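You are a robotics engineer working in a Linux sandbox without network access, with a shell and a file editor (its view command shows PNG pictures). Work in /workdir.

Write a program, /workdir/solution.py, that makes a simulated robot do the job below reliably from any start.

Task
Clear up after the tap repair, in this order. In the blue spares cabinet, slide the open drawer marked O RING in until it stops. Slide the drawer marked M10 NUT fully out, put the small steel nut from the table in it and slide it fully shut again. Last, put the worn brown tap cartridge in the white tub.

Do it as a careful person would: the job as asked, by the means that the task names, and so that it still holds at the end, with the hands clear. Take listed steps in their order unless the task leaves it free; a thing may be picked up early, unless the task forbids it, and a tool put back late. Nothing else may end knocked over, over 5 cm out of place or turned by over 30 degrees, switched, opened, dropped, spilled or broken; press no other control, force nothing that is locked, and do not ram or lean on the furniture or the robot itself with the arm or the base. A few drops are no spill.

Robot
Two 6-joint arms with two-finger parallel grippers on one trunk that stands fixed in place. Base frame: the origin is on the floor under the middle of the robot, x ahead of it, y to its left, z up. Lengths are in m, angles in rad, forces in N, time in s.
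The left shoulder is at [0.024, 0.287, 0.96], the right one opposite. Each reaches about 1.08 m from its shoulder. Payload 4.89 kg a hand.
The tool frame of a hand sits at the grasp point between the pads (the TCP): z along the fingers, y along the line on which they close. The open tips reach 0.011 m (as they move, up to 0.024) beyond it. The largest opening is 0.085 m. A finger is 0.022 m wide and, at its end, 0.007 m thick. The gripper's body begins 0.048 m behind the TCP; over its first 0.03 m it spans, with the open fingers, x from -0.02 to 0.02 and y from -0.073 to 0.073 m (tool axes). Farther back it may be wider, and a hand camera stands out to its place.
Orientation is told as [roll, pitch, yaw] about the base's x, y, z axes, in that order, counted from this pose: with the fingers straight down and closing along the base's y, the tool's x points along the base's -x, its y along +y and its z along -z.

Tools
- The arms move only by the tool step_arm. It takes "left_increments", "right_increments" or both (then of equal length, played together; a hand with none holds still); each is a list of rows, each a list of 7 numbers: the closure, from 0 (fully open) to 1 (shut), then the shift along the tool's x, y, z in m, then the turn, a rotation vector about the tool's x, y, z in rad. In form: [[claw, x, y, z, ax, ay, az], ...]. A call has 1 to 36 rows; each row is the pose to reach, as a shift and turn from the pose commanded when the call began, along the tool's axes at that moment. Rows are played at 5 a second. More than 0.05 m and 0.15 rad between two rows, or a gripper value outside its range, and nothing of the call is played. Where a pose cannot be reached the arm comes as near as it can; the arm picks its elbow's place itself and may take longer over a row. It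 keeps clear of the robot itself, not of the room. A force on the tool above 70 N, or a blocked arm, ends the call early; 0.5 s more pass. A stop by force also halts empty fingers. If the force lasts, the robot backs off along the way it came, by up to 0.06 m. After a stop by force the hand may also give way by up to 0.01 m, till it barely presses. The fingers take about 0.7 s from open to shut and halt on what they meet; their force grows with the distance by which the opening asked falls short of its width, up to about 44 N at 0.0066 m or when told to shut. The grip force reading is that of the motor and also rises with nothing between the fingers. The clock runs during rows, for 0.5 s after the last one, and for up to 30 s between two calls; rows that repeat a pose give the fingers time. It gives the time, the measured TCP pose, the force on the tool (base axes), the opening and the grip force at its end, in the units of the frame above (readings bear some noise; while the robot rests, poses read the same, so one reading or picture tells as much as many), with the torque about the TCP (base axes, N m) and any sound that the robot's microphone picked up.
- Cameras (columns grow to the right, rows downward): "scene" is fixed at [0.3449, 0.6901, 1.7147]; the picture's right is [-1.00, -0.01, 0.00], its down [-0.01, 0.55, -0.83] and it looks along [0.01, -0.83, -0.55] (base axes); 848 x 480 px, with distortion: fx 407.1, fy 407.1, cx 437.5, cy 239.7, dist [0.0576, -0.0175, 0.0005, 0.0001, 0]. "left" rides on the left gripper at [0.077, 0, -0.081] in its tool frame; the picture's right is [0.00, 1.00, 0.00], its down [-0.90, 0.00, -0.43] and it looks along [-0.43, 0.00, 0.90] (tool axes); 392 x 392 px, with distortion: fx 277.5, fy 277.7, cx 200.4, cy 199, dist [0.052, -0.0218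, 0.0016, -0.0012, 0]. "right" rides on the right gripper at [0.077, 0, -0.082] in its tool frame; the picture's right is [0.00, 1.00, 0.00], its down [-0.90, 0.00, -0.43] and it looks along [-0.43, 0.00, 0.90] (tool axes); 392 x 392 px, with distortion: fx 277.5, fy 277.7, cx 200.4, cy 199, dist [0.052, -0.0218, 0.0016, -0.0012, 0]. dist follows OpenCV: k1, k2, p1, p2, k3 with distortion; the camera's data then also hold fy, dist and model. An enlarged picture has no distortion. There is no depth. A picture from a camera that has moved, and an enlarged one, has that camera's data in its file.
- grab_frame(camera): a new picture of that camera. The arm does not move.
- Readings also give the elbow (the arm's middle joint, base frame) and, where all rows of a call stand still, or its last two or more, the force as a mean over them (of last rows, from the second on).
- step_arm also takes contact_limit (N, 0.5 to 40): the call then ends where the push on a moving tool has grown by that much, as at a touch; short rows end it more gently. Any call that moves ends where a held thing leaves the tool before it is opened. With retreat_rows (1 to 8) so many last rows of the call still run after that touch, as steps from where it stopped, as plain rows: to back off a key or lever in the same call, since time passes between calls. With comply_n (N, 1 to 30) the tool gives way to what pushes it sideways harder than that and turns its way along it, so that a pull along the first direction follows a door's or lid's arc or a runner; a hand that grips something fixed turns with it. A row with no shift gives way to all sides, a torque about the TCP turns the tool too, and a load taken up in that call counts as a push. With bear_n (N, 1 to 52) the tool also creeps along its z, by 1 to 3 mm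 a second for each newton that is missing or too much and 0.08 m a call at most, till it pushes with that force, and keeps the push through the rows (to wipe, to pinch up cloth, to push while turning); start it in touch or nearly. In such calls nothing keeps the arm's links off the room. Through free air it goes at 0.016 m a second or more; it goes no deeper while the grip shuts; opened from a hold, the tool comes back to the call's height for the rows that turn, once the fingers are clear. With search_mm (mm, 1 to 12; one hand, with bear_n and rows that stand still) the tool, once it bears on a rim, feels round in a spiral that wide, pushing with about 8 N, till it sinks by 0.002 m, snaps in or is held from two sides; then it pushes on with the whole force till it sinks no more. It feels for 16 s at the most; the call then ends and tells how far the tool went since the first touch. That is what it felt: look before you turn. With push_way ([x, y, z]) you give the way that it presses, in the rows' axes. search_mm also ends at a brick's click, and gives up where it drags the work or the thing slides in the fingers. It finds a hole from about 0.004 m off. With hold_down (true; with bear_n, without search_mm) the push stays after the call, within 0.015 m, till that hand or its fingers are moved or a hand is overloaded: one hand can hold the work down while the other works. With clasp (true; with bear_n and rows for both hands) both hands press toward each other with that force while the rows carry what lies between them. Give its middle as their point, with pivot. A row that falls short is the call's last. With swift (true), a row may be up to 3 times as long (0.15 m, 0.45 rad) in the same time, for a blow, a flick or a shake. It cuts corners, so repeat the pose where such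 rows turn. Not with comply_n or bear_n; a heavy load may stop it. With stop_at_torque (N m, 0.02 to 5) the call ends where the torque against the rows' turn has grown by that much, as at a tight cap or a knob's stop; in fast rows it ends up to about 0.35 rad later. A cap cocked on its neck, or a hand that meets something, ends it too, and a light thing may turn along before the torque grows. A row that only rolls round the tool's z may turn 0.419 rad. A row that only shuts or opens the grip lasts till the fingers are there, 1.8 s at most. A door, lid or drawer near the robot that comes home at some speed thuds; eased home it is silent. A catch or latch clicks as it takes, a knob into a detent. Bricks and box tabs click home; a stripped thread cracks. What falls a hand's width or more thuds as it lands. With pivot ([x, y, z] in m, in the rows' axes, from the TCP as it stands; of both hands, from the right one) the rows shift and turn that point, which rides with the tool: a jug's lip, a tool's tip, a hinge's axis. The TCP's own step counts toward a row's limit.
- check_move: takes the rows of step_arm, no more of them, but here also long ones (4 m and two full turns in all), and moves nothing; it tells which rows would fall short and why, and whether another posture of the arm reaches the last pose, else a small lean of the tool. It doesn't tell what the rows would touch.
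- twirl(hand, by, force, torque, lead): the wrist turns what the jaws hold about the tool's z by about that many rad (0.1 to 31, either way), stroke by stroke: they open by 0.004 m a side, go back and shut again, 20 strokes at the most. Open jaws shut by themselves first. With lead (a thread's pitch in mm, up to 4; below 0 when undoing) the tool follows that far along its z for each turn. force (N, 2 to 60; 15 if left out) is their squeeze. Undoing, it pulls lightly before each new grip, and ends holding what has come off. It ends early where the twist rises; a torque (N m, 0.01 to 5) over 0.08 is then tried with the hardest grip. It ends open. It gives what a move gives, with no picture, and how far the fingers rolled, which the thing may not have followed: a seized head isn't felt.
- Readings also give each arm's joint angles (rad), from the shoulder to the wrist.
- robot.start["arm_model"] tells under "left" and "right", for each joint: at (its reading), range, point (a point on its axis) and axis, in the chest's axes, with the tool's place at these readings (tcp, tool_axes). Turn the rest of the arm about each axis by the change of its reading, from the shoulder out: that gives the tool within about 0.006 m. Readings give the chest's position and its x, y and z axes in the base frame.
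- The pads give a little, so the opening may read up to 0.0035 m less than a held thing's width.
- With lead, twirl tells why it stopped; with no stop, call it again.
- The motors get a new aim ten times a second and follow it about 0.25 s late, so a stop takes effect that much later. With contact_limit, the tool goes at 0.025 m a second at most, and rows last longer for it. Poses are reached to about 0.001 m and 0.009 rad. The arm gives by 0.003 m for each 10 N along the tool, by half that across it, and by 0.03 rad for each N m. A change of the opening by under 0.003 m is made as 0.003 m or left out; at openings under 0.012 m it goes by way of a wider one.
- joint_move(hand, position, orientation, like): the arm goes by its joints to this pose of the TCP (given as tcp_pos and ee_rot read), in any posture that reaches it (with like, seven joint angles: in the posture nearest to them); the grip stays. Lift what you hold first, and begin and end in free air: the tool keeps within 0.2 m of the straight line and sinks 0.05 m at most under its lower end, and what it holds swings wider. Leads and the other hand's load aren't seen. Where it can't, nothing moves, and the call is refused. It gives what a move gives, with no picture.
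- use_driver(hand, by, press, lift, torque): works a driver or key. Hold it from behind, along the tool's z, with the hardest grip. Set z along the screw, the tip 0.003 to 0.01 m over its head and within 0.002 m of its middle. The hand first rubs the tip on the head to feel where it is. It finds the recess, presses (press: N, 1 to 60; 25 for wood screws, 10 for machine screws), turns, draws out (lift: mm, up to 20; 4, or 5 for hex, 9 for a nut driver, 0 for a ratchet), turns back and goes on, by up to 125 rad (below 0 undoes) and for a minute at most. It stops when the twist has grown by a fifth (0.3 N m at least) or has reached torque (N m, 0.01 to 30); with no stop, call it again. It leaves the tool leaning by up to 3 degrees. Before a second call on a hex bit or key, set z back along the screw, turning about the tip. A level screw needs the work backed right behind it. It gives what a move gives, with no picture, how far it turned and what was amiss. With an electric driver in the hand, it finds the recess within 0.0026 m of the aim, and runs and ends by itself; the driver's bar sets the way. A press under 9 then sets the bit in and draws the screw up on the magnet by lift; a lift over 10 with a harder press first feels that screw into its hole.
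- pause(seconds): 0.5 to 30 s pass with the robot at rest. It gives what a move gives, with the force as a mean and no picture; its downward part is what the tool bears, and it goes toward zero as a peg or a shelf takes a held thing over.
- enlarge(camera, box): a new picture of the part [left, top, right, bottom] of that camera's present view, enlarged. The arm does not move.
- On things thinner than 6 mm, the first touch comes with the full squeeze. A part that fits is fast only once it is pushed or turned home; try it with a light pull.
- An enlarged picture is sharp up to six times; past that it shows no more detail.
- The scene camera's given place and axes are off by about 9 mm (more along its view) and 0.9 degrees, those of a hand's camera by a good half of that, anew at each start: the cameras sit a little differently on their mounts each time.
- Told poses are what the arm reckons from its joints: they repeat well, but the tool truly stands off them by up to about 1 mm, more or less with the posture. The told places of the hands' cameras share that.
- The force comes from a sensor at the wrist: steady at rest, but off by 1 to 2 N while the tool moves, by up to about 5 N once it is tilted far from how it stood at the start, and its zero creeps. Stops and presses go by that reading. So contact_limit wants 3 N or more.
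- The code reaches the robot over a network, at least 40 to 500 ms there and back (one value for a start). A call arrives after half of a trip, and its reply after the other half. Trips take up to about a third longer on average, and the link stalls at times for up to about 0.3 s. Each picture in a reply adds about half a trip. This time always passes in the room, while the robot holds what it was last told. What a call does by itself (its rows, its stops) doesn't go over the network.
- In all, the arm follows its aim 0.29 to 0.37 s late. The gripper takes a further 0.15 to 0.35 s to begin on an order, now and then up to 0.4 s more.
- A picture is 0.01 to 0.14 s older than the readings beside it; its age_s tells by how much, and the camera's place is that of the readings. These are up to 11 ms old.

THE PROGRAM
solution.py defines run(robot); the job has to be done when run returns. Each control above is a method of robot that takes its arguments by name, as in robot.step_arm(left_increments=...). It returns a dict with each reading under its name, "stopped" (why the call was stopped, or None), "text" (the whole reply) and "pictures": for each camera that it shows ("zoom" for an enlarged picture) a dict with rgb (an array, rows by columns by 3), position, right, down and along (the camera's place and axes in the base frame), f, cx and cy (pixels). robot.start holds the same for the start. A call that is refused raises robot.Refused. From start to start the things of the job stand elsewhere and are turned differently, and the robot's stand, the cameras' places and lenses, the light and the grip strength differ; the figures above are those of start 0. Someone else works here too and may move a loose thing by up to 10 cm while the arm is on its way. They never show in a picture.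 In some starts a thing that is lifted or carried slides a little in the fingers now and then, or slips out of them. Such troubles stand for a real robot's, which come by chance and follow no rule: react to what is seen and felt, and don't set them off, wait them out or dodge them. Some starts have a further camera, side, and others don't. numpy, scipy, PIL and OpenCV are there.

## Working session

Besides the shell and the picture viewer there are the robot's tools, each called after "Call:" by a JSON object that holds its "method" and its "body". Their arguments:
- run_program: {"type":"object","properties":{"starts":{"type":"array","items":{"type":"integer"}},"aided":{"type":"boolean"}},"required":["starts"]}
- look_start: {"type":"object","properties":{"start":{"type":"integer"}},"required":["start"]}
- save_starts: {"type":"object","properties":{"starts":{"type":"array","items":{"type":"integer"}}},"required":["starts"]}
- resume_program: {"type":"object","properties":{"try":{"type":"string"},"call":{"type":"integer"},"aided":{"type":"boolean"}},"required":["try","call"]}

Start 0 reads:
t: 0.0
left_tcp_pos: [0.3263, 0.2103, 1.4714]
left_ee_rot: [0.0, 0.002, -0.002]
left_wrist_force: [0.0, 0.0, 0.0]
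left_torque: [0.0, 0.0, 0.0]
left_finger_gap: 0.0853
left_grip_force: 0.0
left_joint angles: [0.26, -0.005, 0.0, 0.581, 0.574, 1.571, 0.26]
left_elbow: [0.0559, 0.4142, 1.3851]
right_tcp_pos: [0.5125, -0.2817, 1.2292]
right_ee_rot: [0.0, 0.0, 0.0]
right_wrist_force: [0.0, 0.0, 0.0]
right_torque: [0.0, 0.0, 0.0]
right_finger_gap: 0.0853
right_grip_force: 0.1
right_joint angles: [0.009, -0.066, 0.0, 1.414, 1.346, 1.571, 0.009]
right_elbow: [0.032, -0.413, 1.3841]
chest position: [-0.0002, -0.0, 0.9601]
chest axes: [[1.0, 0.0, 0.0], [0.0, 1.0, 0.0], [0.0, 0.0, 1.0]]
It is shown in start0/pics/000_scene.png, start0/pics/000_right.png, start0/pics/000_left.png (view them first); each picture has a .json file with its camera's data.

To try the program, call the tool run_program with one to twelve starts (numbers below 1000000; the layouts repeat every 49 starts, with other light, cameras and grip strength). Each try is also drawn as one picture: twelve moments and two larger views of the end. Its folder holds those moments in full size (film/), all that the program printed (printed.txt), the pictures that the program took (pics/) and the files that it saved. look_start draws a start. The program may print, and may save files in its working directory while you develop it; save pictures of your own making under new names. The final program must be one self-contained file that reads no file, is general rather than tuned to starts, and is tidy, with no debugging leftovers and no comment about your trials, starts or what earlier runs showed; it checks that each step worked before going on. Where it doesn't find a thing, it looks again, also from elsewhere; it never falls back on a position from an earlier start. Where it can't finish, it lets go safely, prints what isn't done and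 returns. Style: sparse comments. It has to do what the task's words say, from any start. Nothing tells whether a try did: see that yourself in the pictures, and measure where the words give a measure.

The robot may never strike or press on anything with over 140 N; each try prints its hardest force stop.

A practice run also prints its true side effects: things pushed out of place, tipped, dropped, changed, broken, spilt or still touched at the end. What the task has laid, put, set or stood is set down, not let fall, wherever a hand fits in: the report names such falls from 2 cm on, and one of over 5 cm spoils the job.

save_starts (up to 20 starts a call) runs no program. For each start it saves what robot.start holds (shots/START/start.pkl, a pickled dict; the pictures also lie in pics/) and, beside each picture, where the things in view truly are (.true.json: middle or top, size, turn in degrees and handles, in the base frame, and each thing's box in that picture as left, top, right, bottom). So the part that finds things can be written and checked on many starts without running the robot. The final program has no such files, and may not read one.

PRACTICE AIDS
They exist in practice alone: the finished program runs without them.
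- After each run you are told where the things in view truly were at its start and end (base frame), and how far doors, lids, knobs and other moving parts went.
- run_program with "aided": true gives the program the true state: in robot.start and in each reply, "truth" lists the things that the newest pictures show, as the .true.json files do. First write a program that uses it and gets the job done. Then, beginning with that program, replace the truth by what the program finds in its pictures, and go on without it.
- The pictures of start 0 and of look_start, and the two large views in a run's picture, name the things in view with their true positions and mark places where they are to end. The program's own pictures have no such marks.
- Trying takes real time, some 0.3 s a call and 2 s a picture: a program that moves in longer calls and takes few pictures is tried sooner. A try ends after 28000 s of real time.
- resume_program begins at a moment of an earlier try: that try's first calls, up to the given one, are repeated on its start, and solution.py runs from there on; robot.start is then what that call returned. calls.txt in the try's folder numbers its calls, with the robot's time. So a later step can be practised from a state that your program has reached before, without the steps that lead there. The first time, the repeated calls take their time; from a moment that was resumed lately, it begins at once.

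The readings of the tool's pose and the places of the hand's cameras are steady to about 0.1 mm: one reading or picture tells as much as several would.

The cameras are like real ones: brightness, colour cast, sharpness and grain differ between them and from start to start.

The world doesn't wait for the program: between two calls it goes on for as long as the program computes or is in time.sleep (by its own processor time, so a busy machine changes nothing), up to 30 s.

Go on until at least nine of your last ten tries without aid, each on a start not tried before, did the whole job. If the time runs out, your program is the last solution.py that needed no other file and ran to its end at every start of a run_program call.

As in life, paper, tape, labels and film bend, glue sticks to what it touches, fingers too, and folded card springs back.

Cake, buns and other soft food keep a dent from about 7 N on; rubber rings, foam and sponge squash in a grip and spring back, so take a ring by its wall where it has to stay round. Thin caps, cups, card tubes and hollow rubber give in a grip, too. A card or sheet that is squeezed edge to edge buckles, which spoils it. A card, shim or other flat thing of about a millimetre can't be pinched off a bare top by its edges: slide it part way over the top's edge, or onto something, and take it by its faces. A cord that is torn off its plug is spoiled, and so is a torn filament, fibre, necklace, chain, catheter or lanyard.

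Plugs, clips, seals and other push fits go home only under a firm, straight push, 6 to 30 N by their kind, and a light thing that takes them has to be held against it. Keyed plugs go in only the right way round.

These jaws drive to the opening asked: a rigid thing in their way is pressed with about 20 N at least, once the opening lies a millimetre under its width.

```bash
cd /workdir; ls -laR . | head -50; cat start0/pics/*.json; nproc; free -g; python3 -c "import cv2, scipy, numpy; print(cv2.__version__, scipy.__version__, numpy.__version__)"; pip list 2>/dev/null
```

```text
.:
total 16
drwxr-xr-x  4 agent agent 4096 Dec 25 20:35 .
drwxr-xr-x 22 root  root  4096 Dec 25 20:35 ..
drwxr-xr-x  2 agent agent 4096 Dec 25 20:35 pics
drwxr-xr-x  3 agent agent 4096 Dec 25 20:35 start0

./pics:
total 8
drwxr-xr-x 2 agent agent 4096 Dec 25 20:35 .
drwxr-xr-x 4 agent agent 4096 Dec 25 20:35 ..

./start0:
total 12
drwxr-xr-x 3 agent agent 4096 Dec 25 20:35 .
drwxr-xr-x 4 agent agent 4096 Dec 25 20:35 ..
drwxr-xr-x 2 agent agent 4096 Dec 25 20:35 pics

./start0/pics:
total 916
drwxr-xr-x 2 agent agent   4096 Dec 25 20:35 .
drwxr-xr-x 3 agent agent   4096 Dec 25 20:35 ..
-rw-r--r-- 1 agent agent    272 Jan  1  1970 000_left.json
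-rw-r--r-- 1 agent agent 214523 Jan  1  1970 000_left.png
-rw-r--r-- 1 agent agent    272 Jan  1  1970 000_right.json
-rw-r--r-- 1 agent agent 166545 Jan  1  1970 000_right.png
-rw-r--r-- 1 agent agent    277 Jan  1  1970 000_scene.json
-rw-r--r-- 1 agent agent 531975 Jan  1  1970 000_scene.png
{"position": [0.2495, 0.2106, 1.5531], "right": [0.0001, 1.0, 0.0016], "down": [0.9027, -0.0008, 0.4301], "along": [0.4301, 0.0013, -0.9027], "f": 277.5, "cx": 200.4, "cy": 199.0, "fy": 277.7, "dist": [0.052, -0.0218, 0.0016, -0.0012, 0], "model": "radial", "age_s": 0.13}{"position": [0.4357, -0.2817, 1.311], "right": [-0.002, 1.0, 0.0011], "down": [0.9024, 0.0014, 0.4308], "along": [0.4308, 0.0019, -0.9024], "f": 277.5, "cx": 200.4, "cy": 199.0, "fy": 277.7, "dist": [0.052, -0.0218, 0.0016, -0.0012, 0], "model": "radial", "age_s": 0.113}{"position": [0.3449, 0.6901, 1.7147], "right": [-0.9999, -0.0114, 0.0], "down": [-0.0063, 0.5507, -0.8347], "along": [0.0095, -0.8346, -0.5508], "f": 407.1, "cx": 437.5, "cy": 239.7, "fy": 407.1, "dist": [0.0576, -0.0175, 0.0005, 0.0001, 0], "model": "radial", "age_s": 0.121}2
               total        used        free      shared  buff/cache   available
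Mem:               3           0           3           0           0           3
Swap:              0           0           0
4.12.0 1.16.1 2.3.5
```

View /workdir/start0/pics/000_scene.png

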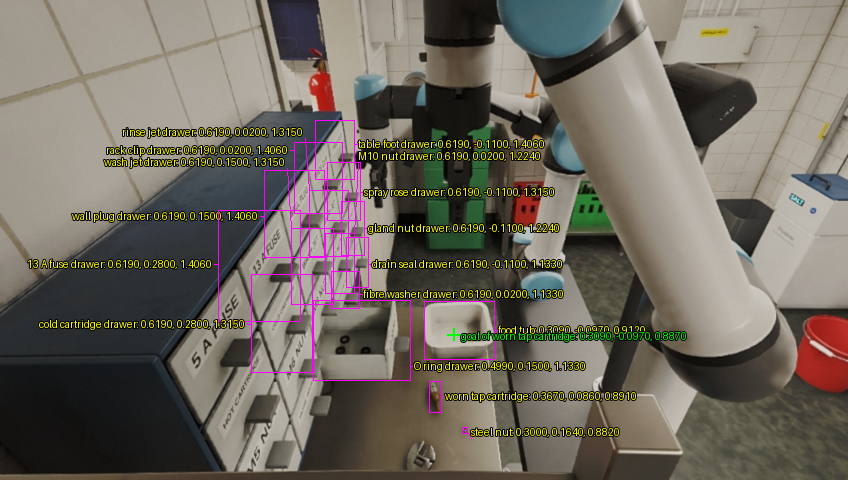

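View /workdir/start0/pics/000_right.png

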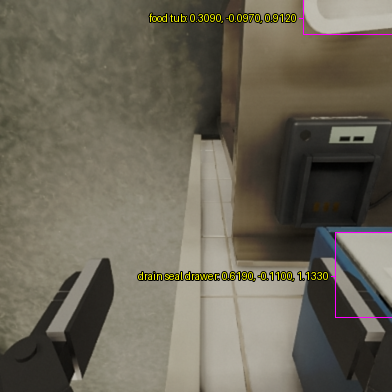

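View /workdir/start0/pics/000_left.png

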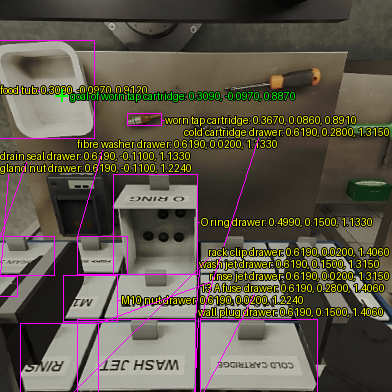

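Call:
{"method": "save_starts", "body": {"starts": [0,1,2,3,4,5,6,7,8,9,10,11,12,13,14,15,16,17,18,19]}}

```text
shots/0: start.pkl, pics/000_scene.true.json, pics/000_right.true.json, pics/000_left.true.json
shots/1: start.pkl, pics/000_scene.true.json, pics/000_right.true.json, pics/000_left.true.json, pics/000_side.true.json
shots/2: start.pkl, pics/000_scene.true.json, pics/000_right.true.json, pics/000_left.true.json, pics/000_side.true.json
shots/3: start.pkl, pics/000_scene.true.json, pics/000_right.true.json, pics/000_left.true.json, pics/000_side.true.json
shots/4: start.pkl, pics/000_scene.true.json, pics/000_right.true.json, pics/000_left.true.json, pics/000_side.true.json
shots/5: start.pkl, pics/000_scene.true.json, pics/000_right.true.json, pics/000_left.true.json
shots/6: start.pkl, pics/000_scene.true.json, pics/000_right.true.json, pics/000_left.true.json, pics/000_side.true.json
shots/7: start.pkl, pics/000_scene.true.json, pics/000_right.true.json, pics/000_left.true.json, pics/000_side.true.json
shots/8: start.pkl, pics/000_scene.true.json, pics/000_right.true.json, pics/000_left.true.json, pics/000_side.true.json
shots/9: start.pkl, pics/000_scene.true.json, pics/000_right.true.json, pics/000_left.true.json, pics/000_side.true.json
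shots/10: start.pkl, pics/000_scene.true.json, pics/000_right.true.json, pics/000_left.true.json, pics/000_side.true.json
shots/11: start.pkl, pics/000_scene.true.json, pics/000_right.true.json, pics/000_left.true.json, pics/000_side.true.json
shots/12: start.pkl, pics/000_scene.true.json, pics/000_right.true.json, pics/000_left.true.json
shots/13: start.pkl, pics/000_scene.true.json, pics/000_right.true.json, pics/000_left.true.json, pics/000_side.true.json
shots/14: start.pkl, pics/000_scene.true.json, pics/000_right.true.json, pics/000_left.true.json, pics/000_side.true.json
shots/15: start.pkl, pics/000_scene.true.json, pics/000_right.true.json, pics/000_left.true.json, pics/000_side.true.json
shots/16: start.pkl, pics/000_scene.true.json, pics/000_right.true.json, pics/000_left.true.json, pics/000_side.true.json
shots/17: start.pkl, pics/000_scene.true.json, pics/000_right.true.json, pics/000_left.true.json, pics/000_side.true.json
shots/18: start.pkl, pics/000_scene.true.json, pics/000_right.true.json, pics/000_left.true.json, pics/000_side.true.json
shots/19: start.pkl, pics/000_scene.true.json, pics/000_right.true.json, pics/000_left.true.json, pics/000_side.true.json
```

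Call:
{"method": "look_start", "body": {"start": 1}}

```text
t: 0.0
left_tcp_pos: [0.3144, 0.2281, 1.4715]
left_ee_rot: [0.0, 0.0, 0.002]
left_wrist_force: [0.0, 0.0, 0.0]
left_torque: [0.0, 0.0, 0.0]
left_finger_gap: 0.0852
left_grip_force: 0.0
left_joint angles: [0.213, -0.056, 0.0, 0.628, 0.572, 1.571, 0.215]
left_elbow: [0.035, 0.418, 1.3839]
right_tcp_pos: [0.5119, -0.2823, 1.2296]
right_ee_rot: [0.002, 0.0, -0.001]
right_wrist_force: [0.0, 0.0, 0.0]
right_torque: [0.0, 0.0, 0.0]
right_finger_gap: 0.0852
right_grip_force: 0.2
right_joint angles: [0.009, -0.068, 0.0, 1.414, 1.346, 1.569, 0.009]
right_elbow: [0.031, -0.4131, 1.3841]
chest position: [0.0, 0.0, 0.9601]
chest axes: [[1.0, 0.0, 0.0], [0.0, 1.0, 0.0], [0.0, 0.0, 1.0]]
pictures: runs/002_start1/pics/000_scene.png, runs/002_start1/pics/000_right.png, runs/002_start1/pics/000_left.png, runs/002_start1/pics/000_side.png
```

Call:
{"method": "save_starts", "body": {"starts": [20,21,22,23,24,25,26,27,28,29,30,31,32,33,34,35,36,37,38,39]}}

```text
shots/20: start.pkl, pics/000_scene.true.json, pics/000_right.true.json, pics/000_left.true.json, pics/000_side.true.json
shots/21: start.pkl, pics/000_scene.true.json, pics/000_right.true.json, pics/000_left.true.json, pics/000_side.true.json
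shots/22: start.pkl, pics/000_scene.true.json, pics/000_right.true.json, pics/000_left.true.json, pics/000_side.true.json
shots/23: start.pkl, pics/000_scene.true.json, pics/000_right.true.json, pics/000_left.true.json
shots/24: start.pkl, pics/000_scene.true.json, pics/000_right.true.json, pics/000_left.true.json, pics/000_side.true.json
shots/25: start.pkl, pics/000_scene.true.json, pics/000_right.true.json, pics/000_left.true.json, pics/000_side.true.json
shots/26: start.pkl, pics/000_scene.true.json, pics/000_right.true.json, pics/000_left.true.json, pics/000_side.true.json
shots/27: start.pkl, pics/000_scene.true.json, pics/000_right.true.json, pics/000_left.true.json, pics/000_side.true.json
shots/28: start.pkl, pics/000_scene.true.json, pics/000_right.true.json, pics/000_left.true.json, pics/000_side.true.json
shots/29: start.pkl, pics/000_scene.true.json, pics/000_right.true.json, pics/000_left.true.json, pics/000_side.true.json
shots/30: start.pkl, pics/000_scene.true.json, pics/000_right.true.json, pics/000_left.true.json, pics/000_side.true.json
shots/31: start.pkl, pics/000_scene.true.json, pics/000_right.true.json, pics/000_left.true.json, pics/000_side.true.json
shots/32: start.pkl, pics/000_scene.true.json, pics/000_right.true.json, pics/000_left.true.json, pics/000_side.true.json
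shots/33: start.pkl, pics/000_scene.true.json, pics/000_right.true.json, pics/000_left.true.json, pics/000_side.true.json
shots/34: start.pkl, pics/000_scene.true.json, pics/000_right.true.json, pics/000_left.true.json, pics/000_side.true.json
shots/35: start.pkl, pics/000_scene.true.json, pics/000_right.true.json, pics/000_left.true.json, pics/000_side.true.json
shots/36: start.pkl, pics/000_scene.true.json, pics/000_right.true.json, pics/000_left.true.json, pics/000_side.true.json
shots/37: start.pkl, pics/000_scene.true.json, pics/000_right.true.json, pics/000_left.true.json, pics/000_side.true.json
shots/38: start.pkl, pics/000_scene.true.json, pics/000_right.true.json, pics/000_left.true.json, pics/000_side.true.json
shots/39: start.pkl, pics/000_scene.true.json, pics/000_right.true.json, pics/000_left.true.json, pics/000_side.true.json
```

```bash
cd /workdir; ls shots/1 shots/1/pics; cat shots/0/pics/000_scene.true.json; echo; python3 -c "
import pickle
d=pickle.load(open('shots/1/start.pkl','rb'))
for k,v in d.items():
    if k=='pictures':
        for c,p in v.items(): print(c,{a:(b if a!='rgb' else b.shape) for a,b in p.items()})
    else: print(k,repr(v))
"
```

```text
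shots/1:
pics
start.pkl

shots/1/pics:
000_left.json
000_left.png
000_left.true.json
000_right.json
000_right.png
000_right.true.json
000_scene.json
000_scene.png
000_scene.true.json
000_side.json
000_side.png
000_side.true.json
{"time_s": 0.0, "things": [{"name": "O ring drawer", "centre": [0.499, 0.15, 1.133], "handles": [[0.423, 0.15, 1.133]], "moves": "slides", "axis": [-1.0, 0.0, 0.0], "now": 0.12, "shut_open": [0.0, 0.12], "box": [313, 300, 410, 380]}, {"name": "M10 nut drawer", "centre": [0.619, 0.02, 1.224], "handles": [[0.543, 0.02, 1.224]], "moves": "slides", "axis": [-1.0, 0.0, 0.0], "now": 0.0, "shut_open": [0.0, 0.12], "box": [325, 233, 354, 293]}, {"name": "steel nut", "centre": [0.3, 0.164, 0.882], "size": [0.012, 0.012, 0.005], "yaw": 166.0, "tilt": 0, "foot_top_z": [0.88, 0.885], "box": [462, 427, 467, 433]}, {"name": "worn tap cartridge", "centre": [0.367, 0.086, 0.891], "size": [0.078, 0.02, 0.022], "yaw": -77.0, "tilt": 0, "foot_top_z": [0.88, 0.902], "box": [429, 381, 441, 412]}, {"name": "food tub", "centre": [0.309, -0.097, 0.912], "size": [0.156, 0.142, 0.065], "yaw": -176.0, "tilt": 0, "foot_top_z": [0.88, 0.945], "box": [424, 301, 494, 359]}, {"name": "gland nut drawer", "centre": [0.619, -0.11, 1.224], "handles": [[0.543, -0.11, 1.224]], "moves": "slides", "axis": [-1.0, 0.0, 0.0], "now": 0.0, "shut_open": [0.0, 0.12], "box": [341, 201, 364, 255]}, {"name": "spray rose drawer", "centre": [0.619, -0.11, 1.315], "handles": [[0.543, -0.11, 1.315]], "moves": "slides", "axis": [-1.0, 0.0, 0.0], "now": 0.0, "shut_open": [0.0, 0.12], "box": [327, 162, 360, 220]}, {"name": "drain seal drawer", "centre": [0.619, -0.11, 1.133], "handles": [[0.543, -0.11, 1.133]], "moves": "slides", "axis": [-1.0, 0.0, 0.0], "now": 0.0, "shut_open": [0.0, 0.12], "box": [346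, 237, 368, 287]}, {"name": "table foot drawer", "centre": [0.619, -0.11, 1.406], "handles": [[0.543, -0.11, 1.406]], "moves": "slides", "axis": [-1.0, 0.0, 0.0], "now": 0.0, "shut_open": [0.0, 0.12], "box": [315, 120, 354, 179]}, {"name": "wall plug drawer", "centre": [0.619, 0.15, 1.406], "handles": [[0.543, 0.15, 1.406]], "moves": "slides", "axis": [-1.0, 0.0, 0.0], "now": 0.0, "shut_open": [0.0, 0.12], "box": [264, 170, 324, 257]}, {"name": "13 A fuse drawer", "centre": [0.619, 0.28, 1.406], "handles": [[0.543, 0.28, 1.406]], "moves": "slides", "axis": [-1.0, 0.0, 0.0], "now": 0.0, "shut_open": [0.0, 0.12], "box": [218, 210, 300, 321]}, {"name": "rinse jet drawer", "centre": [0.619, 0.02, 1.315], "handles": [[0.543, 0.02, 1.315]], "moves": "slides", "axis": [-1.0, 0.0, 0.0], "now": 0.0, "shut_open": [0.0, 0.12], "box": [309, 190, 348, 256]}, {"name": "fibre washer drawer", "centre": [0.619, 0.02, 1.133], "handles": [[0.543, 0.02, 1.133]], "moves": "slides", "axis": [-1.0, 0.0, 0.0], "now": 0.0, "shut_open": [0.0, 0.12], "box": [331, 271, 359, 308]}, {"name": "wash jet drawer", "centre": [0.619, 0.15, 1.315], "handles": [[0.543, 0.15, 1.315]], "moves": "slides", "axis": [-1.0, 0.0, 0.0], "now": 0.0, "shut_open": [0.0, 0.12], "box": [291, 228, 333, 304]}, {"name": "cold cartridge drawer", "centre": [0.619, 0.28, 1.315], "handles": [[0.543, 0.28, 1.315]], "moves": "slides", "axis": [-1.0, 0.0, 0.0], "now": 0.0, "shut_open": [0.0, 0.12], "box": [251, 274, 312, 372]}, {"name": "rack clip drawer", "centre": [0.619, 0.02, 1.406], "handles": [[0.543, 0.02, 1.406]], "moves": "slides", "axis": [-1.0, 0.0, 0.0], "now": 0.0, "shut_open": [0.0, 0.12], "box": [294, 142, 342, 213]}]}
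stopped None
text 't: 0.0\nleft_tcp_pos: [0.3144, 0.2281, 1.4715]\nleft_ee_rot: [0.0, 0.0, 0.002]\nleft_wrist_force: [0.0, 0.0, 0.0]\nleft_torque: [0.0, 0.0, 0.0]\nleft_finger_gap: 0.0852\nleft_grip_force: 0.0\nleft_joint angles: [0.213, -0.056, 0.0, 0.628, 0.572, 1.571, 0.215]\nleft_elbow: [0.035, 0.418, 1.3839]\nright_tcp_pos: [0.5119, -0.2823, 1.2296]\nright_ee_rot: [0.002, 0.0, -0.001]\nright_wrist_force: [0.0, 0.0, 0.0]\nright_torque: [0.0, 0.0, 0.0]\nright_finger_gap: 0.0852\nright_grip_force: 0.2\nright_joint angles: [0.009, -0.068, 0.0, 1.414, 1.346, 1.569, 0.009]\nright_elbow: [0.031, -0.4131, 1.3841]\nchest position: [0.0, 0.0, 0.9601]\nchest axes: [[1.0, 0.0, 0.0], [0.0, 1.0, 0.0], [0.0, 0.0, 1.0]]'
t 0.0
left_tcp_pos [0.3144, 0.2281, 1.4715]
left_ee_rot [0.0, 0.0, 0.002]
left_wrist_force [0.0, 0.0, 0.0]
left_torque [0.0, 0.0, 0.0]
left_finger_gap 0.0852
left_grip_force 0.0
left_joint angles [0.213, -0.056, 0.0, 0.628, 0.572, 1.571, 0.215]
left_elbow [0.035, 0.418, 1.3839]
right_tcp_pos [0.5119, -0.2823, 1.2296]
right_ee_rot [0.002, 0.0, -0.001]
right_wrist_force [0.0, 0.0, 0.0]
right_torque [0.0, 0.0, 0.0]
right_finger_gap 0.0852
right_grip_force 0.2
right_joint angles [0.009, -0.068, 0.0, 1.414, 1.346, 1.569, 0.009]
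right_elbow [0.031, -0.4131, 1.3841]
chest position [0.0, 0.0, 0.9601]
chest axes [[1.0, 0.0, 0.0], [0.0, 1.0, 0.0], [0.0, 0.0, 1.0]]
scene {'position': array([0.1147, 0.7281, 1.5249]), 'right': array([-0.9239, -0.3827,  0.    ]), 'down': array([-0.1339,  0.3233, -0.9368]), 'along': array([ 0.3585, -0.8655, -0.3499]), 'f': 375.7, 'cx': 437.5, 'cy': 239.7, 'fy': 375.7, 'dist': array([ 0.0576, -0.0175,  0.0005,  0.0001,  0.    ]), 'model': 'radial', 'age_s': 0.089, 'rgb': (480, 848, 3)}
right {'position': array([ 0.4356, -0.282 ,  1.3116]), 'right': array([6.e-04, 1.e+00, 3.e-04]), 'down': array([ 9.027e-01, -7.000e-04,  4.302e-01]), 'along': array([ 4.302e-01,  1.000e-04, -9.027e-01]), 'f': 277.5, 'cx': 200.4, 'cy': 199.0, 'fy': 277.7, 'dist': array([ 0.052 , -0.0218,  0.0016, -0.0012,  0.    ]), 'model': 'radial', 'age_s': 0.047, 'rgb': (392, 392, 3)}
left {'position': array([0.2376, 0.2278, 1.5534]), 'right': array([-2.5e-03,  1.0e+00, -5.0e-04]), 'down': array([0.9032, 0.0025, 0.4293]), 'along': array([ 4.293e-01,  7.000e-04, -9.032e-01]), 'f': 277.5, 'cx': 200.4, 'cy': 199.0, 'fy': 277.7, 'dist': array([ 0.052 , -0.0218,  0.0016, -0.0012,  0.    ]), 'model': 'radial', 'age_s': 0.038, 'rgb': (392, 392, 3)}
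side {'position': array([-0.1891,  1.3814,  1.7343]), 'right': array([-0.9071, -0.4208,  0.    ]), 'down': array([-0.1345,  0.29  , -0.9475]), 'along': array([ 0.3987, -0.8595, -0.3197]), 'f': 648.0, 'cx': 439.9, 'cy': 246.3, 'fy': 646.5, 'dist': array([-0.0442, -0.0068, -0.0011, -0.0001,  0.    ]), 'model': 'radial', 'age_s': 0.094, 'rgb': (496, 880, 3)}
arm_model {'left': {'at': [0.21241, -0.0555, 0.0, 0.62902, 0.57317, 1.57115, 0.21415], 'range': [[-2.96706, 2.96706], [-1.65806, 1.95477], [0.0, 0.0], [0.03491, 2.86234], [-1.15192, 4.76475], [-2.96706, 2.96706], [-3.05433, 3.05433]], 'point': [[0.06, 0.42, 0.0], [0.0309, 0.2851, 0.0], [0.0309, 0.2851, 0.0], [0.0355, 0.4181, 0.4243], [0.2435, 0.3733, 0.7536], [0.2167, 0.2491, 0.7536], [0.3144, 0.2281, 0.6536]], 'axis': [[0.0, 0.0, -1.0], [0.2107, 0.9775, 0.0], [0.0, 0.0, 0.0], [0.2107, 0.9775, 0.0], [-0.2107, -0.9775, 0.0], [0.9775, -0.2107, -0.0005], [0.0004, -0.0005, 1.0]], 'slides': [False, False, False, False, False, False, False], 'tcp': [0.3143, 0.2282, 0.5115], 'tool_axes': [[-1.0, -0.0017, 0.0004], [-0.0017, 1.0, 0.0005], [-0.0004, 0.0005, -1.0]]}, 'right': {'at': [0.00803, -0.06824, 0.0, 1.41337, 1.34582, 1.56957, 0.00925], 'range': [[-2.96706, 2.96706], [-1.65806, 1.95477], [0.0, 0.0], [0.03491, 2.86234], [-1.15192, 4.76475], [-2.96706, 2.96706], [-3.05433, 3.05433]], 'point': [[0.06, -0.42, 0.0], [0.0589, -0.282, 0.0], [0.0589, -0.282, 0.0], [0.0309, -0.4132, 0.424], [0.413, -0.4102, 0.5117], [0.412, -0.2832, 0.5117], [0.512, -0.2822, 0.4118]], 'axis': [[0.0, 0.0, 1.0], [-0.008, 1.0, 0.0], [0.0, 0.0, 0.0], [-0.008, 1.0, 0.0], [0.008, -1.0, 0.0], [-1.0, -0.008, -0.0008], [0.0008, 0.0012, -1.0]], 'slides': [False, False, False, False, False, False, False], 'tcp': [0.5121, -0.2821, 0.2698], 'tool_axes': [[-1.0,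 0.0012, -0.0008], [0.0012, 1.0, 0.0012], [0.0008, 0.0012, -1.0]]}}
```

Call:
{"method": "save_starts", "body": {"starts": [40,41,42,43,44,45,46,47,48]}}

```text
shots/40: start.pkl, pics/000_scene.true.json, pics/000_right.true.json, pics/000_left.true.json, pics/000_side.true.json
shots/41: start.pkl, pics/000_scene.true.json, pics/000_right.true.json, pics/000_left.true.json, pics/000_side.true.json
shots/42: start.pkl, pics/000_scene.true.json, pics/000_right.true.json, pics/000_left.true.json, pics/000_side.true.json
shots/43: start.pkl, pics/000_scene.true.json, pics/000_right.true.json, pics/000_left.true.json, pics/000_side.true.json
shots/44: start.pkl, pics/000_scene.true.json, pics/000_right.true.json, pics/000_left.true.json, pics/000_side.true.json
shots/45: start.pkl, pics/000_scene.true.json, pics/000_right.true.json, pics/000_left.true.json, pics/000_side.true.json
shots/46: start.pkl, pics/000_scene.true.json, pics/000_right.true.json, pics/000_left.true.json, pics/000_side.true.json
shots/47: start.pkl, pics/000_scene.true.json, pics/000_right.true.json, pics/000_left.true.json, pics/000_side.true.json
shots/48: start.pkl, pics/000_scene.true.json, pics/000_right.true.json, pics/000_left.true.json, pics/000_side.true.json
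```

```bash
cd /workdir; cat > summ.py <<'E'
import pickle, json, glob, numpy as np
for s in range(49):
    d=pickle.load(open(f'shots/{s}/start.pkl','rb'))
    T={}
    for f in glob.glob(f'shots/{s}/pics/*.true.json'):
        for t in json.load(open(f))['things']: T[t['name']]=t
    def g(n):
        t=T.get(n)
        if not t: return n+' ??'
        if 'handles' in t: return f"{n[:3]} {t['centre']} ax{t['axis'][:2]} {t['now']}/{t['shut_open'][1]}"
        return f"{n[:3]} {t['centre']} y{t['yaw']:.0f} {t['size']}"
    print(s, d['left_tcp_pos'], d['right_tcp_pos'], len(T))
    print('   ',g('O ring drawer'),g('M10 nut drawer'))
    print('   ',g('steel nut'),g('worn tap cartridge'),g('food tub'))
    others=[n for n in T if not n.endswith('drawer') and n not in('steel nut','worn tap cartridge','food tub')]
    if others: print('   ',others)
E
python3 summ.py
```

```text
0 [0.3263, 0.2103, 1.4714] [0.5125, -0.2817, 1.2292] 16
    O r [0.499, 0.15, 1.133] ax[-1.0, 0.0] 0.12/0.12 M10 [0.619, 0.02, 1.224] ax[-1.0, 0.0] 0.0/0.12
    ste [0.3, 0.164, 0.882] y166 [0.012, 0.012, 0.005] wor [0.367, 0.086, 0.891] y-77 [0.078, 0.02, 0.022] foo [0.309, -0.097, 0.912] y-176 [0.156, 0.142, 0.065]
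1 [0.3144, 0.2281, 1.4715] [0.5119, -0.2823, 1.2296] 16
    O r [0.549, 0.15, 1.133] ax[-1.0, 0.0] 0.12/0.12 M10 [0.669, 0.02, 1.224] ax[-1.0, 0.0] 0.0/0.12
    ste [0.299, 0.144, 0.882] y-71 [0.012, 0.012, 0.005] wor [0.464, 0.136, 0.891] y-163 [0.078, 0.02, 0.022] foo [0.426, -0.088, 0.912] y102 [0.156, 0.142, 0.065]
    ['M10 nut']
2 [0.3436, 0.1782, 1.4714] [0.3515, -0.1651, 1.4712] 16
    O r [0.499, 0.1, 1.133] ax[-1.0, 0.0] 0.12/0.12 M10 [0.619, -0.03, 1.224] ax[-1.0, 0.0] 0.0/0.12
    ste [0.447, 0.081, 0.882] y83 [0.012, 0.012, 0.005] wor [0.315, 0.005, 0.891] y-32 [0.078, 0.02, 0.022] foo [0.399, -0.142, 0.912] y0 [0.156, 0.142, 0.065]
    ['cold tap cartridge', 'spray rose']
3 [0.332, 0.1999, 1.4716] [0.5124, -0.2822, 1.2291] 16
    O r [0.549, 0.2, 1.133] ax[-1.0, 0.0] 0.12/0.12 M10 [0.669, 0.07, 1.224] ax[-1.0, 0.0] 0.0/0.12
    ste [0.308, 0.28, 0.882] y109 [0.012, 0.012, 0.005] wor [0.464, 0.113, 0.891] y-50 [0.078, 0.02, 0.022] foo [0.366, -0.058, 0.912] y-62 [0.156, 0.142, 0.065]
    ['M10 nut', 'rinse jet']
4 [0.3264, 0.2103, 1.4719] [0.3691, -0.1185, 1.4715] 15
    O r [0.499, 0.15, 1.133] ax[-1.0, 0.0] 0.12/0.12 M10 [0.619, 0.02, 1.224] ax[-1.0, 0.0] 0.0/0.12
    ste [0.33, 0.232, 0.882] y-68 [0.012, 0.012, 0.005] wor [0.254, -0.028, 0.891] y-93 [0.078, 0.02, 0.022] foo [0.387, -0.089, 0.912] y9 [0.156, 0.142, 0.065]
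    ['spray rose']
5 [0.3406, 0.1852, 1.4716] [0.5131, -0.2817, 1.229] 16
    O r [0.449, 0.15, 1.133] ax[-1.0, 0.0] 0.12/0.12 M10 [0.569, 0.02, 1.224] ax[-1.0, 0.0] 0.0/0.12
    ste [0.367, 0.173, 0.882] y-107 [0.012, 0.012, 0.005] wor [0.273, 0.063, 0.891] y13 [0.078, 0.02, 0.022] foo [0.268, -0.094, 0.912] y52 [0.156, 0.142, 0.065]
    ['cold tap cartridge']
6 [0.3234, 0.2146, 1.4715] [0.3668, -0.1266, 1.4715] 15
    O r [0.499, 0.15, 1.133] ax[-1.0, 0.0] 0.12/0.12 M10 [0.619, 0.02, 1.224] ax[-1.0, 0.0] 0.0/0.12
    ste [0.314, 0.119, 0.882] y148 [0.012, 0.012, 0.005] wor [0.408, 0.087, 0.891] y80 [0.078, 0.02, 0.022] foo [0.401, -0.07, 0.912] y172 [0.156, 0.142, 0.065]
    ['spray rose']
7 [0.3492, 0.1701, 1.4722] [0.5125, -0.2816, 1.2297] 15
    O r [0.499, 0.15, 1.133] ax[-1.0, 0.0] 0.12/0.12 M10 [0.619, 0.02, 1.224] ax[-1.0, 0.0] 0.0/0.12
    ste [0.294, 0.091, 0.882] y-151 [0.012, 0.012, 0.005] wor [0.392, 0.113, 0.891] y-177 [0.078, 0.02, 0.022] foo [0.371, -0.102, 0.912] y37 [0.156, 0.142, 0.065]
    ['wall plug']
8 [0.3151, 0.227, 1.4714] [0.5124, -0.2813, 1.2293] 16
    O r [0.549, 0.2, 1.133] ax[-1.0, 0.0] 0.12/0.12 M10 [0.669, 0.07, 1.224] ax[-1.0, 0.0] 0.0/0.12
    ste [0.361, 0.177, 0.882] y-147 [0.012, 0.012, 0.005] wor [0.317, 0.105, 0.891] y61 [0.078, 0.02, 0.022] foo [0.44, -0.06, 0.912] y-90 [0.156, 0.142, 0.065]
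    ['table foot', 'M10 nut']
9 [0.3314, 0.2014, 1.4723] [0.3695, -0.1186, 1.4716] 15
    O r [0.499, 0.15, 1.133] ax[-1.0, 0.0] 0.12/0.12 M10 [0.619, 0.02, 1.224] ax[-1.0, 0.0] 0.0/0.12
    ste [0.407, 0.16, 0.882] y-36 [0.012, 0.012, 0.005] wor [0.348, 0.093, 0.891] y107 [0.078, 0.02, 0.022] foo [0.385, -0.075, 0.912] y153 [0.156, 0.142, 0.065]
    ['spray rose']
10 [0.3455, 0.1769, 1.4715] [0.3683, -0.1193, 1.472] 16
    O r [0.499, 0.1, 1.133] ax[-1.0, 0.0] 0.12/0.12 M10 [0.619, -0.03, 1.224] ax[-1.0, 0.0] 0.0/0.12
    ste [0.372, 0.12, 0.882] y176 [0.012, 0.012, 0.005] wor [0.429, 0.019, 0.891] y122 [0.078, 0.02, 0.022] foo [0.336, -0.155, 0.912] y-160 [0.156, 0.142, 0.065]
    ['cold tap cartridge', 'spray rose']
11 [0.3121, 0.2307, 1.4719] [0.5126, -0.2821, 1.2302] 16
    O r [0.499, 0.2, 1.133] ax[-1.0, 0.0] 0.12/0.12 M10 [0.619, 0.07, 1.224] ax[-1.0, 0.0] 0.0/0.12
    ste [0.433, 0.185, 0.882] y-167 [0.012, 0.012, 0.005] wor [0.278, 0.127, 0.891] y-140 [0.078, 0.02, 0.022] foo [0.364, -0.023, 0.912] y17 [0.156, 0.142, 0.065]
12 [0.3373, 0.1912, 1.4719] [0.5127, -0.2823, 1.2296] 16
    O r [0.549, 0.2, 1.133] ax[-1.0, 0.0] 0.12/0.12 M10 [0.669, 0.07, 1.224] ax[-1.0, 0.0] 0.0/0.12
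    ste [0.379, 0.073, 0.882] y76 [0.012, 0.012, 0.005] wor [0.419, 0.173, 0.891] y98 [0.078, 0.02, 0.022] foo [0.341, -0.048, 0.912] y1 [0.156, 0.142, 0.065]
    ['M10 nut']
13 [0.3549, 0.1564, 1.4719] [0.3614, -0.1413, 1.4716] 16
    O r [0.549, 0.1, 1.133] ax[-1.0, 0.0] 0.12/0.12 M10 [0.669, -0.03, 1.224] ax[-1.0, 0.0] 0.0/0.12
    ste [0.308, 0.172, 0.882] y119 [0.012, 0.012, 0.005] wor [0.335, 0.02, 0.891] y-167 [0.078, 0.02, 0.022] foo [0.441, -0.144, 0.912] y-108 [0.156, 0.142, 0.065]
14 [0.3098, 0.2338, 1.472] [0.3719, -0.1113, 1.4709] 15
    O r [0.499, 0.2, 1.133] ax[-1.0, 0.0] 0.12/0.12 M10 [0.619, 0.07, 1.224] ax[-1.0, 0.0] 0.0/0.12
    ste [0.41, -0.022, 0.882] y93 [0.012, 0.012, 0.005] wor [0.285, 0.109, 0.891] y-83 [0.078, 0.02, 0.022] foo [0.293, -0.029, 0.912] y169 [0.156, 0.142, 0.065]
    ['spray rose']
15 [0.3345, 0.197, 1.4717] [0.5128, -0.2818, 1.2295] 16
    O r [0.449, 0.15, 1.133] ax[-1.0, 0.0] 0.12/0.12 M10 [0.569, 0.02, 1.224] ax[-1.0, 0.0] 0.0/0.12
    ste [0.377, 0.078, 0.882] y72 [0.012, 0.012, 0.005] wor [0.206, 0.137, 0.891] y40 [0.078, 0.02, 0.022] foo [0.34, -0.059, 0.912] y95 [0.156, 0.142, 0.065]
    ['cold tap cartridge']
16 [0.3309, 0.2021, 1.4719] [0.5125, -0.2819, 1.2296] 16
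    O r [0.499, 0.15, 1.133] ax[-1.0, 0.0] 0.12/0.12 M10 [0.619, 0.02, 1.224] ax[-1.0, 0.0] 0.0/0.12
    ste [0.39, 0.102, 0.882] y-54 [0.012, 0.012, 0.005] wor [0.289, 0.055, 0.891] y3 [0.078, 0.02, 0.022] foo [0.333, -0.076, 0.912] y-18 [0.156, 0.142, 0.065]
17 [0.3436, 0.179, 1.4715] [0.3612, -0.1398, 1.4719] 16
    O r [0.549, 0.15, 1.133] ax[-1.0, 0.0] 0.12/0.12 M10 [0.669, 0.02, 1.224] ax[-1.0, 0.0] 0.0/0.12
    ste [0.487, 0.034, 0.882] y87 [0.012, 0.012, 0.005] wor [0.418, 0.013, 0.891] y-179 [0.078, 0.02, 0.022] foo [0.398, -0.086, 0.912] y2 [0.156, 0.142, 0.065]
    ['13 A fuse', 'cold tap cartridge']
18 [0.3349, 0.1967, 1.4718] [0.5123, -0.282, 1.2291] 16
    O r [0.449, 0.15, 1.133] ax[-1.0, 0.0] 0.12/0.12 M10 [0.569, 0.02, 1.224] ax[-1.0, 0.0] 0.0/0.12
    ste [0.193, 0.037, 0.882] y177 [0.012, 0.012, 0.005] wor [0.256, 0.206, 0.891] y37 [0.078, 0.02, 0.022] foo [0.312, -0.062, 0.912] y-3 [0.156, 0.142, 0.065]
    ['cold tap cartridge']
19 [0.3373, 0.1919, 1.4714] [0.513, -0.282, 1.2293] 16
    O r [0.499, 0.2, 1.133] ax[-1.0, 0.0] 0.12/0.12 M10 [0.619, 0.07, 1.224] ax[-1.0, 0.0] 0.0/0.12
    ste [0.284, -0.009, 0.882] y-10 [0.012, 0.012, 0.005] wor [0.34, 0.149, 0.891] y-20 [0.078, 0.02, 0.022] foo [0.393, -0.001, 0.912] y8 [0.156, 0.142, 0.065]
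    ['cold tap cartridge']
20 [0.3176, 0.2223, 1.4716] [0.5125, -0.2822, 1.2297] 16
    O r [0.499, 0.2, 1.133] ax[-1.0, 0.0] 0.12/0.12 M10 [0.619, 0.07, 1.224] ax[-1.0, 0.0] 0.0/0.12
    ste [0.442, 0.083, 0.882] y126 [0.012, 0.012, 0.005] wor [0.266, 0.064, 0.891] y19 [0.078, 0.02, 0.022] foo [0.39, -0.06, 0.912] y-90 [0.156, 0.142, 0.065]
    ['wall plug', '13 A fuse']
21 [0.3151, 0.227, 1.4715] [0.37, -0.1169, 1.4714] 15
    O r [0.499, 0.15, 1.133] ax[-1.0, 0.0] 0.12/0.12 M10 [0.619, 0.02, 1.224] ax[-1.0, 0.0] 0.0/0.12
    ste [0.426, 0.083, 0.882] y67 [0.012, 0.012, 0.005] wor [0.344, 0.122, 0.891] y-103 [0.078, 0.02, 0.022] foo [0.315, -0.104, 0.912] y-151 [0.156, 0.142, 0.065]
    ['spray rose']
22 [0.3171, 0.2232, 1.472] [0.5128, -0.2819, 1.2293] 16
    O r [0.549, 0.2, 1.133] ax[-1.0, 0.0] 0.12/0.12 M10 [0.669, 0.07, 1.224] ax[-1.0, 0.0] 0.0/0.12
    ste [0.322, 0.225, 0.882] y5 [0.012, 0.012, 0.005] wor [0.493, 0.195, 0.891] y151 [0.078, 0.02, 0.022] foo [0.388, -0.036, 0.912] y-109 [0.156, 0.142, 0.065]
    ['table foot', 'M10 nut']
23 [0.3431, 0.1806, 1.4716] [0.3493, -0.1692, 1.4714] 15Traceback (most recent call last):
  File "/workdir/summ.py", line 13, in <module>
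    print('   ',g('O ring drawer'),g('M10 nut drawer'))
                                   ~^^^^^^^^^^^^^^^^^^
  File "/workdir/summ.py", line 11, in g
    return f"{n[:3]} {t['centre']} y{t['yaw']:.0f} {t['size']}"
                      ~^^^^^^^^^^
KeyError: 'centre'
```

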